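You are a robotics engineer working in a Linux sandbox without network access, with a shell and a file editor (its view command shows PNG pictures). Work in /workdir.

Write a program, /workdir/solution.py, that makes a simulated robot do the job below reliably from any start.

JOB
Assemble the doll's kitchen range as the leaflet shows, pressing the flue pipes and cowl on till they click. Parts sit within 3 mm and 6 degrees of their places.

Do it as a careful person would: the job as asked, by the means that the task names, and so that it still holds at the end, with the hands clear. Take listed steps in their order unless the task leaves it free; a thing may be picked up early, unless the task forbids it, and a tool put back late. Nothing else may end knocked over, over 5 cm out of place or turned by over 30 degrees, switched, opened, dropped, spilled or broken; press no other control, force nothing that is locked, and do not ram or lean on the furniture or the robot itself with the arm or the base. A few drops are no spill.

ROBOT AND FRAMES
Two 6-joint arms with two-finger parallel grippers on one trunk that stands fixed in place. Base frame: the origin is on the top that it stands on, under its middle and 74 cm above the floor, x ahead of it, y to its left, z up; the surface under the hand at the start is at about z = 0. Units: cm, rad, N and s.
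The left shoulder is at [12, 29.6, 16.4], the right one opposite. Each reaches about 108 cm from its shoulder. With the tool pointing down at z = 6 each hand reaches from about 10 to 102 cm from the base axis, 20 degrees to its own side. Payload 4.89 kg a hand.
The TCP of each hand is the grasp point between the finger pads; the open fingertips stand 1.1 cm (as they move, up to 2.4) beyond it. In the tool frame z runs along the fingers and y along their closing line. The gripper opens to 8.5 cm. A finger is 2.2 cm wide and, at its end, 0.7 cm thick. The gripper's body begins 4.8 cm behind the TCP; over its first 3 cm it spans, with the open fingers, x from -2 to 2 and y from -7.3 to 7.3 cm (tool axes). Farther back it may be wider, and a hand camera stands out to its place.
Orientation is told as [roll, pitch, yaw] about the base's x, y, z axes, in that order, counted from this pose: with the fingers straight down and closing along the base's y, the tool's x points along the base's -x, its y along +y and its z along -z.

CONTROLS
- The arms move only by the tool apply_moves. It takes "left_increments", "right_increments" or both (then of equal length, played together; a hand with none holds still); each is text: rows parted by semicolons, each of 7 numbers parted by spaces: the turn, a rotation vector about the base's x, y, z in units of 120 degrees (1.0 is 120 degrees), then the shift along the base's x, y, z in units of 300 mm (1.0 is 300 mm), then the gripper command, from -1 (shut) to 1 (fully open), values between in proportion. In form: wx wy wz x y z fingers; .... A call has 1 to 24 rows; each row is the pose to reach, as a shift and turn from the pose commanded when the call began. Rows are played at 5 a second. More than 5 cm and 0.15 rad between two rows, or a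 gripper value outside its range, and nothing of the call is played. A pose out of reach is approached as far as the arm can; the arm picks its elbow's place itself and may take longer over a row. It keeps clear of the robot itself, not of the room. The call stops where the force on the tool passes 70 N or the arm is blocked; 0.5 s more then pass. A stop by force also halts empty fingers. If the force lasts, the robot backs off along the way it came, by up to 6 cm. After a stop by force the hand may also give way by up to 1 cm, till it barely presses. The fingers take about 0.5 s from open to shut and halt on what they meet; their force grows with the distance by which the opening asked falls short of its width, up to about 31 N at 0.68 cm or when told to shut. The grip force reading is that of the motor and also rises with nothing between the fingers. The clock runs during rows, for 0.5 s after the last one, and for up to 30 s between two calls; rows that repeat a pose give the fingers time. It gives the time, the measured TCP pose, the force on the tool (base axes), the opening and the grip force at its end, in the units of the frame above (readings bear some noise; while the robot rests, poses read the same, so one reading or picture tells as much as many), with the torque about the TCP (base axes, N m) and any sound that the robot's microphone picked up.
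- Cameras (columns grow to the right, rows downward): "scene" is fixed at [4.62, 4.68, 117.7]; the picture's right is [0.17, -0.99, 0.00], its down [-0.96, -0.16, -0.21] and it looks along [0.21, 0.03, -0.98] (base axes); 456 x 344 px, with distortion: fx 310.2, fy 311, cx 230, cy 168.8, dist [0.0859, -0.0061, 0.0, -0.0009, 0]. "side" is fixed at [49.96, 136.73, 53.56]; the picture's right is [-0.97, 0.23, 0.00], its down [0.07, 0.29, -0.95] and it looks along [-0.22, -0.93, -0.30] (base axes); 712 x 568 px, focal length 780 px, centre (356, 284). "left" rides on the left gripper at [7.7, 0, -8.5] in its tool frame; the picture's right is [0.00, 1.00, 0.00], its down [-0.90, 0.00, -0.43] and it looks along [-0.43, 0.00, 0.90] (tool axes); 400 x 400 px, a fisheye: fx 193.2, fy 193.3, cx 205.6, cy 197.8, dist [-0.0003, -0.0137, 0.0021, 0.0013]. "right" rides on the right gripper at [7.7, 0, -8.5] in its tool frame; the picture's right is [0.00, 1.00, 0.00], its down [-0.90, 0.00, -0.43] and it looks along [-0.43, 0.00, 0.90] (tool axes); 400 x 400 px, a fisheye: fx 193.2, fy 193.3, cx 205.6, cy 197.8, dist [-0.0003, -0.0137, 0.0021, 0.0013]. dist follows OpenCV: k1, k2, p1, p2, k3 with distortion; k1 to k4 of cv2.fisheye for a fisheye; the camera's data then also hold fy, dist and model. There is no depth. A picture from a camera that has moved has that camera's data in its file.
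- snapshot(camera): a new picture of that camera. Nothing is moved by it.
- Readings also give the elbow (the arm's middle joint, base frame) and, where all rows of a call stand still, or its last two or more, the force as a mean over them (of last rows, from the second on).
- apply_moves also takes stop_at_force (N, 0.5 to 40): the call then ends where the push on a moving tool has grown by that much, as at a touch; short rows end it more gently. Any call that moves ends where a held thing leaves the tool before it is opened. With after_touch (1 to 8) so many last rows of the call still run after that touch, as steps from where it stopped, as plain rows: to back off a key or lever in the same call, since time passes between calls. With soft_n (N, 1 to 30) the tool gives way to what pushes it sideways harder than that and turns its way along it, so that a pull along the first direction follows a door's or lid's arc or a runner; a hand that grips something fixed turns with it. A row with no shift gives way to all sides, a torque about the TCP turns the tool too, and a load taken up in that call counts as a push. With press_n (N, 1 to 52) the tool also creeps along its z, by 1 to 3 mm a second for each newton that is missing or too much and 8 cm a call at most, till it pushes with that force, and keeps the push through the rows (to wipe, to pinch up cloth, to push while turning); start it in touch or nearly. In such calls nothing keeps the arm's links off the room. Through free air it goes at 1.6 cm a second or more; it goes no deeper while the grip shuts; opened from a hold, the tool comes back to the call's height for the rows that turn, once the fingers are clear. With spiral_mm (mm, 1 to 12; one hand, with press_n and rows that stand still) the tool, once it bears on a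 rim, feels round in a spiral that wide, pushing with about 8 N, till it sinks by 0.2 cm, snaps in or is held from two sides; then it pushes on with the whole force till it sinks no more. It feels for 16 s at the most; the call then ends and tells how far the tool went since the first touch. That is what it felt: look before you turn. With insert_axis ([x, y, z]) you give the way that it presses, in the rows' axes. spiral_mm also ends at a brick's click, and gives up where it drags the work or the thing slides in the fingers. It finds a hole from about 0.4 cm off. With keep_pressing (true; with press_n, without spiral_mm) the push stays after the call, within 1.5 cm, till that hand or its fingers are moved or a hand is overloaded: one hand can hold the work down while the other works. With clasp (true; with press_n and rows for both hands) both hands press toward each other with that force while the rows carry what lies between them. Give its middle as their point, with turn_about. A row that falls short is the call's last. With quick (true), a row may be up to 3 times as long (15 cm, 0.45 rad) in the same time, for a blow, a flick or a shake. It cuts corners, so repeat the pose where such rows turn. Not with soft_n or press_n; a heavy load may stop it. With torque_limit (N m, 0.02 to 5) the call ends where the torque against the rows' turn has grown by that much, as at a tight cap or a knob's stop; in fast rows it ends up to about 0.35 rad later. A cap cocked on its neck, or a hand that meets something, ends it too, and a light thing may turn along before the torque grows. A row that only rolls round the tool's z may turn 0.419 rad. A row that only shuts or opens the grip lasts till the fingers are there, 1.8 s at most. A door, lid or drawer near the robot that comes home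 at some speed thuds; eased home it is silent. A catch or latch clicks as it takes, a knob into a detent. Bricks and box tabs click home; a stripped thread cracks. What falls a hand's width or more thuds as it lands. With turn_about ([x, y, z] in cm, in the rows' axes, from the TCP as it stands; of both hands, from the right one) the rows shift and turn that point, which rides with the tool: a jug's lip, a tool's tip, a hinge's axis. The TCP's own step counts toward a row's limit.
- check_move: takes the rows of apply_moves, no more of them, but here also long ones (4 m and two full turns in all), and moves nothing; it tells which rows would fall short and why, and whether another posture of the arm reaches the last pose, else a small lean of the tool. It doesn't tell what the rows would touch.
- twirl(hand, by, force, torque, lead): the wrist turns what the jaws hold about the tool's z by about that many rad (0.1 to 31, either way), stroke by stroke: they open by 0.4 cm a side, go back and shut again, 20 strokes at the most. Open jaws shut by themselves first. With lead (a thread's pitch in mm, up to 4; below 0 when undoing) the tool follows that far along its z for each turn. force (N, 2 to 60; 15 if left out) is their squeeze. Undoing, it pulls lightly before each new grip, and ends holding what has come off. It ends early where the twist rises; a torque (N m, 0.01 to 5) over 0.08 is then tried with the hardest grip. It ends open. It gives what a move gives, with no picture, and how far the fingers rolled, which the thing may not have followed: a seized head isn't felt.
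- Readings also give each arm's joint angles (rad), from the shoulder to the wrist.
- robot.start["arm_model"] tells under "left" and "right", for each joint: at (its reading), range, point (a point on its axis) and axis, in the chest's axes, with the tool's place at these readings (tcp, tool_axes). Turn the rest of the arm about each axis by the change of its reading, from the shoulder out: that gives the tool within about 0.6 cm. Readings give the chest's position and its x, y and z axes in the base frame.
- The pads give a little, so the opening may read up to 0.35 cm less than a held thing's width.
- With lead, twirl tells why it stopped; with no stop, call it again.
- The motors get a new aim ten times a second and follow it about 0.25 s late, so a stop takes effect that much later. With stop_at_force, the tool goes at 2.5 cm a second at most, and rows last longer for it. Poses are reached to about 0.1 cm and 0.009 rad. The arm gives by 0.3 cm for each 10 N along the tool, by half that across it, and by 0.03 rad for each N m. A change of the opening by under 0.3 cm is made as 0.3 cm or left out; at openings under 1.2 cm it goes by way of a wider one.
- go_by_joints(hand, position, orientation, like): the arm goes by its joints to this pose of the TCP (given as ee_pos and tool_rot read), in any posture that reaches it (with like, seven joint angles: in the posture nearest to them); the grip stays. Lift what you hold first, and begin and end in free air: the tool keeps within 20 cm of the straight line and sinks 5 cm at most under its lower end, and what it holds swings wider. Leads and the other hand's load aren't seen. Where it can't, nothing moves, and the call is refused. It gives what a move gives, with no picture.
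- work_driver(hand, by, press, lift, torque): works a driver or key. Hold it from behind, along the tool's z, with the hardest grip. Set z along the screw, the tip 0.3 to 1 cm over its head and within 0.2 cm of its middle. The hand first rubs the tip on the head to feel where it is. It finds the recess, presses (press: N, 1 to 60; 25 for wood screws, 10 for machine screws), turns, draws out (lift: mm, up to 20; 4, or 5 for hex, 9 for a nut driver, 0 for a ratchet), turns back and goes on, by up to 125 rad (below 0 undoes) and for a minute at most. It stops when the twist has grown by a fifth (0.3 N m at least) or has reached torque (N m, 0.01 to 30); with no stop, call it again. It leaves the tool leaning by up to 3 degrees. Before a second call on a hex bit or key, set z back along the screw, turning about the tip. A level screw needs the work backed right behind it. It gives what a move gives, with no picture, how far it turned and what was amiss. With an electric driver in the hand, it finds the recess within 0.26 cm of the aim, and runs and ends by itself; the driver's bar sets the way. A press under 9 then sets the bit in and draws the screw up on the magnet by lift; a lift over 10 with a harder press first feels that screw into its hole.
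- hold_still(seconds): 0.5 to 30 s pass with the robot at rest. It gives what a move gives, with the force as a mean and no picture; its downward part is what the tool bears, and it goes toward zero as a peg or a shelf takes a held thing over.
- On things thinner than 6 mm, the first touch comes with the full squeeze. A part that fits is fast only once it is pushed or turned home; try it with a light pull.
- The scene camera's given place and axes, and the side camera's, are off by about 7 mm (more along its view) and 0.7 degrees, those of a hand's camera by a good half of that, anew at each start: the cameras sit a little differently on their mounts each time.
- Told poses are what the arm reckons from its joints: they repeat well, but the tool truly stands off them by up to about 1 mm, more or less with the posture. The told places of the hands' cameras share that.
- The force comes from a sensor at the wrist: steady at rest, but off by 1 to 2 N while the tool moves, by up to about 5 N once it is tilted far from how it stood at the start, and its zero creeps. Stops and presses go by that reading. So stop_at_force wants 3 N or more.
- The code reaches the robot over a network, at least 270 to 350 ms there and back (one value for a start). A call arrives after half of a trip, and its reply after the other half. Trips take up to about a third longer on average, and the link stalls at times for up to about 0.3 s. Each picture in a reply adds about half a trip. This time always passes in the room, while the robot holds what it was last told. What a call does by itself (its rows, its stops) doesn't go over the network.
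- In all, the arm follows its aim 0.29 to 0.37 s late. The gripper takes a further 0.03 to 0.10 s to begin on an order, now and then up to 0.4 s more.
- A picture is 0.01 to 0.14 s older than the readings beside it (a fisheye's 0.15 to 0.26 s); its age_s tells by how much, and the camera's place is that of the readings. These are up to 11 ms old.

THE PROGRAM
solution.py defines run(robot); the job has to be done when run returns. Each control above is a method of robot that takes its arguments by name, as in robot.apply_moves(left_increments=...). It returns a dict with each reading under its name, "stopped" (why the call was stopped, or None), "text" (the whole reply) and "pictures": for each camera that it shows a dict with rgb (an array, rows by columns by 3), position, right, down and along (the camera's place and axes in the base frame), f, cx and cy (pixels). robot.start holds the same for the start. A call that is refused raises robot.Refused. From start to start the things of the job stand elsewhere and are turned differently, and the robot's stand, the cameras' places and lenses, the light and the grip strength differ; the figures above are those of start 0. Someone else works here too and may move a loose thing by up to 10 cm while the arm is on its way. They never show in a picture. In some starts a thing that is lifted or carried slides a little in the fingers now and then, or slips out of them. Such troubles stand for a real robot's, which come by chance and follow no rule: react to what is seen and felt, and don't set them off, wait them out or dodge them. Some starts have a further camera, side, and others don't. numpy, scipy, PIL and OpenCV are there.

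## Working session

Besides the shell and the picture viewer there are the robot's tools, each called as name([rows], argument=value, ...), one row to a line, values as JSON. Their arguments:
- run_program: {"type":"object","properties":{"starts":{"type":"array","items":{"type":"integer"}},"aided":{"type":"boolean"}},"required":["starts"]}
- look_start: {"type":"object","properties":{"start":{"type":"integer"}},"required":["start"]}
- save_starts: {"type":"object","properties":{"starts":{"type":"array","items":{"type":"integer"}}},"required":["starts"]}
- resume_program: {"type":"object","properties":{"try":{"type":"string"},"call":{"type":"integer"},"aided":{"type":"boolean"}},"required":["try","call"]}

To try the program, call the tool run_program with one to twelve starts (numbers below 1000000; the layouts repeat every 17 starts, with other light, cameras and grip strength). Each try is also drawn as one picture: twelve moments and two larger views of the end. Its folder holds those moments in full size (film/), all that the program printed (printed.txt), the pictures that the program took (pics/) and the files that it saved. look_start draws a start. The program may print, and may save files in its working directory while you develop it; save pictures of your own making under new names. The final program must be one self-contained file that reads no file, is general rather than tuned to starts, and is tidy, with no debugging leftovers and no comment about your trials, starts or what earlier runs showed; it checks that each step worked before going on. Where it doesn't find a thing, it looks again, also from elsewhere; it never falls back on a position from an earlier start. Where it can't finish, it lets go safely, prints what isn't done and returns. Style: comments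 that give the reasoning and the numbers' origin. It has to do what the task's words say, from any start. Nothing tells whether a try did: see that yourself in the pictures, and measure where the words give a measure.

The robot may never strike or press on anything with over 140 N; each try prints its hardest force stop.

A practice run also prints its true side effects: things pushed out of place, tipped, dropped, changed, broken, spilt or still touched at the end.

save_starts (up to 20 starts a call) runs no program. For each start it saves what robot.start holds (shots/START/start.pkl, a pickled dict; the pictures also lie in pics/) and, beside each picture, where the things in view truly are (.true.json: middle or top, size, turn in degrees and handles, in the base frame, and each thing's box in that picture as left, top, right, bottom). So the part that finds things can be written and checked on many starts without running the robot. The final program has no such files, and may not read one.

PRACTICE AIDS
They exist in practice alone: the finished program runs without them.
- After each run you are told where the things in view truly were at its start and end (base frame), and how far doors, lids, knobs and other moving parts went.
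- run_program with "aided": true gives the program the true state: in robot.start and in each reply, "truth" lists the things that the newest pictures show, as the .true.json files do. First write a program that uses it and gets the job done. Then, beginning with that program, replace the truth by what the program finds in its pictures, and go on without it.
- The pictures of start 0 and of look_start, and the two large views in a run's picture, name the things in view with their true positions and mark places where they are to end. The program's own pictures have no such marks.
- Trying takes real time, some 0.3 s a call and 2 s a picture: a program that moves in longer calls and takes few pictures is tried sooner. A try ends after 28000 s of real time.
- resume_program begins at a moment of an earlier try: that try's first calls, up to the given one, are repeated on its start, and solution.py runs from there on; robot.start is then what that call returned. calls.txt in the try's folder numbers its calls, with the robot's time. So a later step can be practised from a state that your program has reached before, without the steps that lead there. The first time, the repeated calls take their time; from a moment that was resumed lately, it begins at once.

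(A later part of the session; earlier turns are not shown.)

View /tmp/a.png

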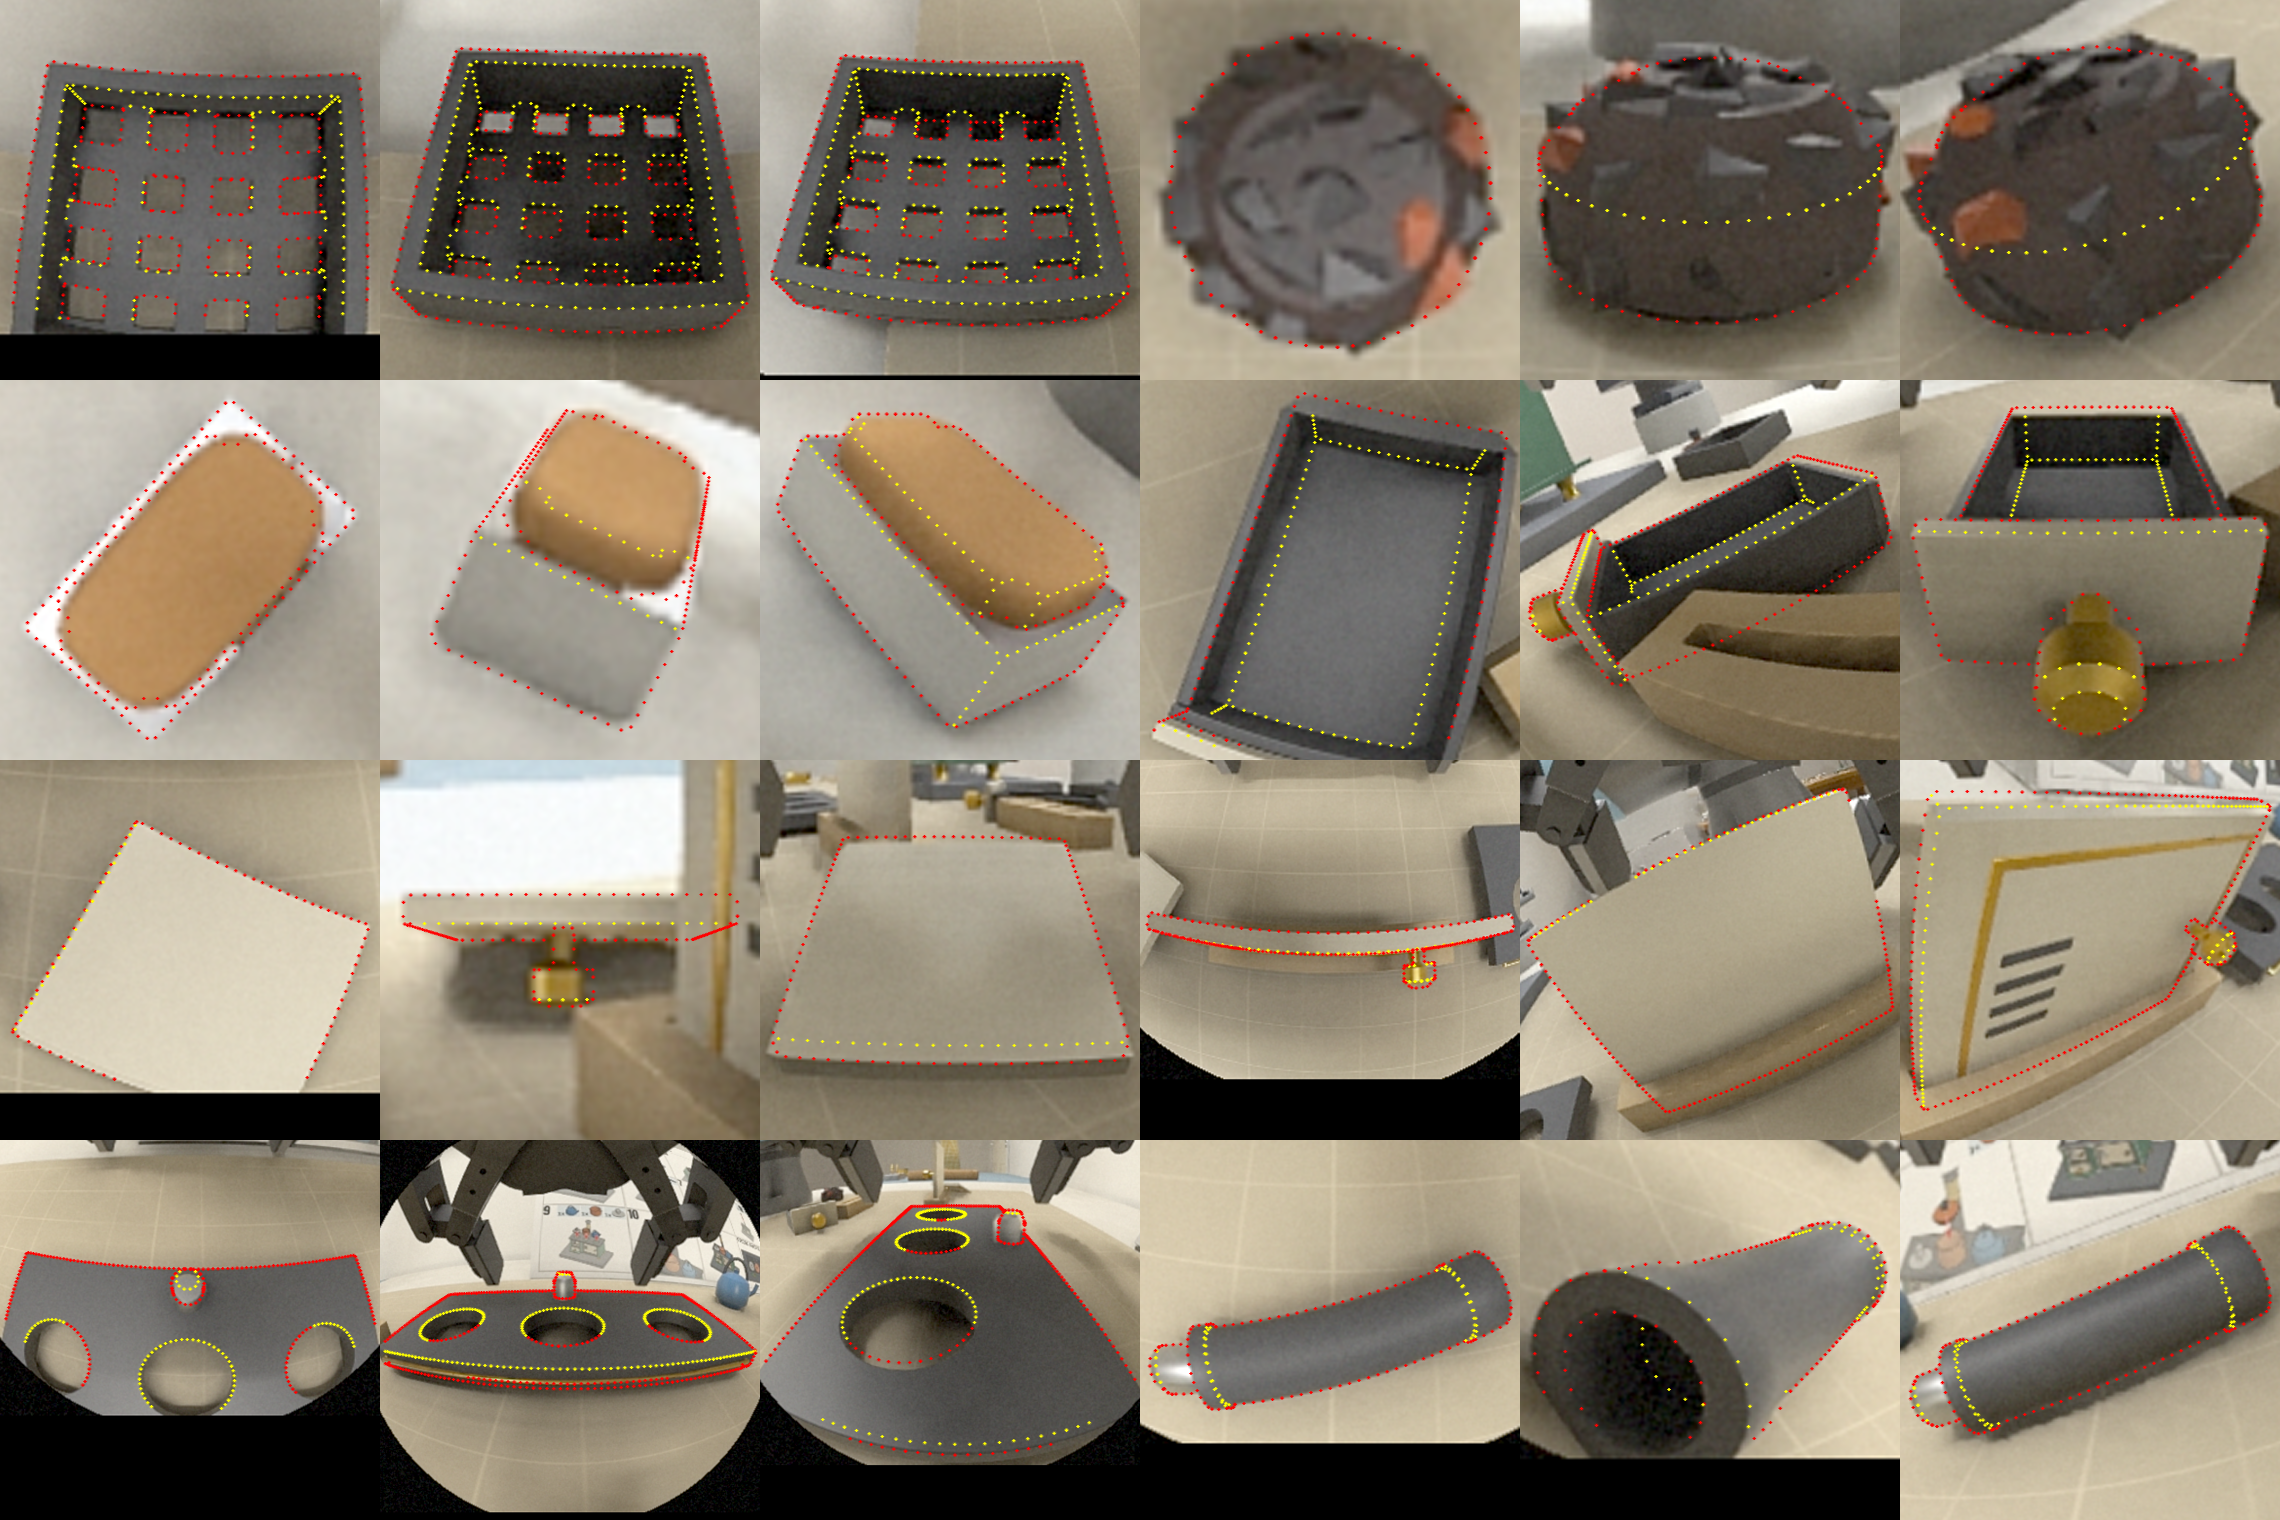

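```bash
cd /workdir && ls -la . src dev runs && cat src/10_maths.py src/20_shapes.py
```

```text
.:
total 56
drwxr-xr-x  8 agent agent  4096 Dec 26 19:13 .
drwxr-xr-x 22 root  root   4096 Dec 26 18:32 ..
drwxr-xr-x  2 agent agent  4096 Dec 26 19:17 dev
drwxr-xr-x  2 agent agent  4096 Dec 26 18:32 pics
-rwxr-xr-x  1 agent agent   105 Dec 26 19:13 py
drwxr-xr-x  5 agent agent  4096 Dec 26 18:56 runs
drwxr-xr-x 19 agent agent  4096 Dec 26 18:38 shots
-rw-r--r--  1 agent agent 14357 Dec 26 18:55 solution.py
drwxr-xr-x  2 agent agent  4096 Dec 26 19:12 src
drwxr-xr-x  3 agent agent  4096 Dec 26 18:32 start0

dev:
total 52
drwxr-xr-x 2 agent agent 4096 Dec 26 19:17 .
drwxr-xr-x 8 agent agent 4096 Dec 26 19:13 ..
-rw-r--r-- 1 agent agent 2090 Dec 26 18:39 base0.py
-rw-r--r-- 1 agent agent 2753 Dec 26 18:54 kin0.py
-rw-r--r-- 1 agent agent 7914 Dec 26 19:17 meas.py
-rw-r--r-- 1 agent agent 7098 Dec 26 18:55 mv0.py
-rw-r--r-- 1 agent agent 1496 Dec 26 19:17 par0.pkl
-rw-r--r-- 1 agent agent 5643 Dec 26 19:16 prt.py
-rw-r--r-- 1 agent agent 1160 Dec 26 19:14 rng.py
-rw-r--r-- 1 agent agent 1187 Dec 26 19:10 vw.py

runs:
total 20
drwxr-xr-x 5 agent agent 4096 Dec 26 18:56 .
drwxr-xr-x 8 agent agent 4096 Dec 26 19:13 ..
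drwxr-xr-x 4 agent agent 4096 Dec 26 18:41 002_start0
drwxr-xr-x 4 agent agent 4096 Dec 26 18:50 003_start0
drwxr-xr-x 4 agent agent 4096 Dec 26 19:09 004_start0

src:
total 24
drwxr-xr-x 2 agent agent 4096 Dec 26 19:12 .
drwxr-xr-x 8 agent agent 4096 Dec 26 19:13 ..
-rw-r--r-- 1 agent agent 2129 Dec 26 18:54 10_maths.py
-rw-r--r-- 1 agent agent 8335 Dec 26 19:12 20_shapes.py
import itertools

import cv2
import numpy as np
from scipy import ndimage, optimize
from scipy.spatial.transform import Rotation

# --------------------------------------------------------------------------
# Rigid motions. Lengths are in cm, poses are 4 x 4 matrices.
# --------------------------------------------------------------------------

X, Y, Z = np.eye(3)
DOWN = np.diag([-1.0, 1.0, -1.0])  # tool axes at roll = pitch = yaw = 0


def unit(v):
    v = np.asarray(v, float)
    return v / np.maximum(np.linalg.norm(v, axis=-1, keepdims=True), 1e-12)


def turn(vector):
    """Rotation matrix of a rotation vector in rad."""
    return cv2.Rodrigues(np.asarray(vector, float))[0]


def about(axis, degrees):
    return turn(unit(axis) * np.radians(degrees))


def turn_vector(matrix):
    return Rotation.from_matrix(matrix[:3, :3]).as_rotvec()


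def pose(position=(0, 0, 0), rotation=np.eye(3)):
    matrix = np.eye(4)
    matrix[:3, :3], matrix[:3, 3] = rotation, position
    return matrix


def inverse(a):
    return pose(-a[:3, :3].T @ a[:3, 3], a[:3, :3].T)


def apply(a, points):
    return np.asarray(points, float) @ a[:3, :3].T + a[:3, 3]


def shifted(a, shift):
    return pose(a[:3, 3] + shift, a[:3, :3])


def turned(a, rotation, centre):
    """Pose a, turned about a point that is given in the outer frame."""
    return pose(centre + rotation @ (a[:3, 3] - centre), rotation @ a[:3, :3])


def gap(a, b):
    """Distance in cm and angle in degrees between two poses."""
    cosine = (np.trace(a[:3, :3].T @ b[:3, :3]) - 1) / 2
    return np.linalg.norm(a[:3, 3] - b[:3, 3]), np.degrees(np.arccos(np.clip(cosine, -1, 1)))


def between(a, b, share):
    rotation = turn(share * turn_vector(b[:3, :3] @ a[:3, :3].T)) @ a[:3, :3]
    return pose(a[:3, 3] + share * (b[:3, 3] - a[:3, 3]), rotation)


def angle(u, v):
    return np.degrees(np.arccos(np.clip(unit(u) @ unit(v), -1, 1)))


def swing(u, v):
    """The shortest rotation that takes direction u to direction v."""
    axis = np.cross(u, v)
    return about(axis if np.linalg.norm(axis) > 1e-9 else np.cross(u, [0.6, 0.8, 0.1]), angle(u, v))


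# --------------------------------------------------------------------------
# Shapes: unions of boxes and cones, less holes. They give the edges that a
# camera would see, the colour along each ray and the distance to a point.
# --------------------------------------------------------------------------

class Box:
    def __init__(self, xs, ys, zs, paint, at=np.eye(4)):
        corners = np.sort(np.array([xs, ys, zs], float), axis=1)
        self.at = at @ pose(corners.mean(axis=1))
        self.half = (corners[:, 1] - corners[:, 0]) / 2
        self.paint = paint

    def span(self, eye, rays):
        """Where the rays enter and leave the solid."""
        rays = np.where(np.abs(rays) < 1e-9, 1e-9, rays)
        middle, reach = -eye / rays, self.half / np.abs(rays)
        near, far = middle - reach, middle + reach
        return (np.maximum(np.maximum(near[:, 0], near[:, 1]), near[:, 2]),
                np.minimum(np.minimum(far[:, 0], far[:, 1]), far[:, 2]))

    def normals(self, points):
        return np.eye(3)[np.argmax(np.abs(points) - self.half, axis=1)] * np.sign(points)

    def distance(self, points):
        out = np.abs(points) - self.half
        return np.linalg.norm(np.maximum(out, 0), axis=-1) + np.minimum(out.max(axis=-1), 0)

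    def creases(self, step):
        points, tangents = [], []
        for axis in range(3):
            along = spread(self.half[axis], step)
            for signs in itertools.product((-1, 1), repeat=2):
                line = np.tile(np.insert(signs, axis, 0) * self.half, (len(along), 1))
                line[:, axis] = along
                points.append(line)
                tangents.append(np.tile(np.eye(3)[axis], (len(along), 1)))
        return np.vstack(points), np.vstack(tangents)

    def limbs(self, eye, step):
        return np.zeros((0, 3)), np.zeros((0, 3))


class Cone:
    def __init__(self, zs, radii, paint, at=np.eye(4)):
        self.at = at @ pose([0, 0, (zs[0] + zs[1]) / 2])
        self.radius = (radii[0] + radii[1]) / 2
        self.slope = (radii[1] - radii[0]) / (zs[1] - zs[0])
        self.half = np.array([max(radii), max(radii), abs(zs[1] - zs[0]) / 2])
        self.paint = paint

    def span(self, eye, rays):
        rise = np.where(np.abs(rays[:, 2]) < 1e-9, 1e-9, rays[:, 2])
        middle, reach = -eye[2] / rise, self.half[2] / np.abs(rise)
        radius, growth = self.radius + self.slope * eye[2], self.slope * rise
        a = rays[:, 0] ** 2 + rays[:, 1] ** 2 - growth ** 2 + 1e-12
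        b = rays[:, :2] @ eye[:2] - radius * growth
        square = b ** 2 - a * (eye[:2] @ eye[:2] - radius ** 2)
        root = np.sqrt(np.maximum(square, 0)) / np.abs(a)
        first, second = -b / a - root, -b / a + root
        # A ray that is steeper than the cone's side stays in it to one end.
        near = np.where(a > 0, first, np.where(growth > 0, second, -np.inf))
        far = np.where(a > 0, second, np.where(growth > 0, np.inf, first))
        far = np.where((square < 0) & (a > 0), -np.inf, far)
        return np.maximum(near, middle - reach), np.minimum(far, middle + reach)

    def outside(self, points):
        side = np.hypot(points[..., 0], points[..., 1]) - self.radius - self.slope * points[..., 2]
        return side / np.hypot(1, self.slope), np.abs(points[..., 2]) - self.half[2]

    def normals(self, points):
        side, end = self.outside(points)
        outward = unit(unit(points * [1, 1, 0]) - self.slope * Z)
        return np.where((side > end)[:, None], outward, np.sign(points[:, 2:]) * Z)

    def distance(self, points):
        side, end = self.outside(points)
        return np.hypot(np.maximum(side, 0), np.maximum(end, 0)) + np.minimum(np.maximum(side, end), 0)

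    def creases(self, step):
        points, tangents = [], []
        for z in (-self.half[2], self.half[2]):
            radius = self.radius + self.slope * z
            angles = spread(np.pi, step / max(radius, step))
            ring = np.column_stack([np.cos(angles), np.sin(angles), 0 * angles])
            points.append(radius * ring + z * Z)
            tangents.append(np.cross(Z, ring))
        return np.vstack(points), np.vstack(tangents)

    def limbs(self, eye, step):
        """The two lines along which the side turns away from the eye."""
        cosine = (self.radius + self.slope * eye[2]) / max(np.hypot(eye[0], eye[1]), 1e-9)
        z = spread(self.half[2], step / np.hypot(1, self.slope))[:, None]
        points, tangents = [], []
        for sign in (-1, 1):
            bearing = np.arctan2(eye[1], eye[0]) + sign * np.arccos(np.clip(cosine, -1, 1))
            outward = np.array([np.cos(bearing), np.sin(bearing), 0])
            points.append((self.radius + self.slope * z) * outward + z * Z)
            tangents.append(np.tile(unit(self.slope * outward + Z), (len(z), 1)))
        return np.vstack(points), np.vstack(tangents)


def spread(half, step):
    """Evenly spaced values in -half..half, about a step apart."""
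    count = max(1, int(2 * half / step + 0.487))
    return ((np.arange(count) + 0.5) / count * 2 - 1) * half


def lathe(profile, paint, at=np.eye(4)):
    """Cones through a list of (height, radius) about the z axis."""
    return [Cone((a[0], b[0]), (a[1], b[1]), paint, at)
            for a, b in zip(profile, profile[1:]) if b[0] != a[0]]


def wire(points, radius, paint):
    """Rods from point to point."""
    points = np.array(points, float)
    return [Cone((0, np.linalg.norm(b - a)), (radius, radius), paint, pose(a, swing(Z, b - a)))
            for a, b in zip(points, points[1:])]


class Shape:
    def __init__(self, solids, holes=(), step=0.16):
        self.solids, self.holes, self.step = list(solids), list(holes), step
        self.members = self.solids + self.holes
        self.into = [inverse(s.at) for s in self.members]
        self.paints = np.array([s.paint for s in self.members])
        creases = [s.creases(step) for s in self.members]
        self.points = np.vstack([apply(s.at, c[0]) for s, c in zip(self.members, creases)])
        self.tangents = np.vstack([c[1] @ s.at[:3, :3].T for s, c in zip(self.members, creases)])
        self.skin = self.points[np.abs(self.distance(self.points)) < 0.005]
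        self.low, self.high = self.skin.min(axis=0), self.skin.max(axis=0)
        self.centre = (self.low + self.high) / 2
        self.radius = np.linalg.norm(self.skin - self.centre, axis=1).max() + step

    def distance(self, points):
        each = [s.distance(apply(into, points)) for s, into in zip(self.members, self.into)]
        result = np.min(each[:len(self.solids)], axis=0)
        for hole in each[len(self.solids):]:
            result = np.maximum(result, -hole)
        return result

    def edges(self, eye):
        points, tangents = [self.points], [self.tangents]
        for solid, into in zip(self.members, self.into):
            if isinstance(solid, Cone):
                p, t = solid.limbs(apply(into, eye), self.step)
                points.append(apply(solid.at, p))
                tangents.append(t @ solid.at[:3, :3].T)
        return np.vstack(points), np.vstack(tangents)

    def cast(self, eye, rays):
        """Depth of the first hit along each unit ray, and the member hit."""
        spans = [s.span(apply(into, eye), rays @ s.at[:3, :3]) for s, into in zip(self.members, self.into)]
        count = len(self.solids)
        near, far = np.array([s[0] for s in spans[:count]]), np.array([s[1] for s in spans[:count]])
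        member = np.repeat(np.arange(count)[:, None], len(rays), axis=1)
        for index, (enter, leave) in enumerate(spans[count:], count):
            within = (near > enter) & (near < leave)
            near, member = np.where(within, leave, near), np.where(within, index, member)
        near = np.where((near < far) & (near > 0), near, np.inf)
        first, columns = np.argmin(near, axis=0), np.arange(len(rays))
        return near[first, columns], member[first, columns]

    def normals(self, points, member):
        result = np.zeros_like(points)
        for index in np.unique(member):
            solid, chosen = self.members[index], member == index
            sign = 1 if index < len(self.solids) else -1
            result[chosen] = sign * solid.normals(apply(self.into[index], points[chosen])) @ solid.at[:3, :3].T
        return result
```

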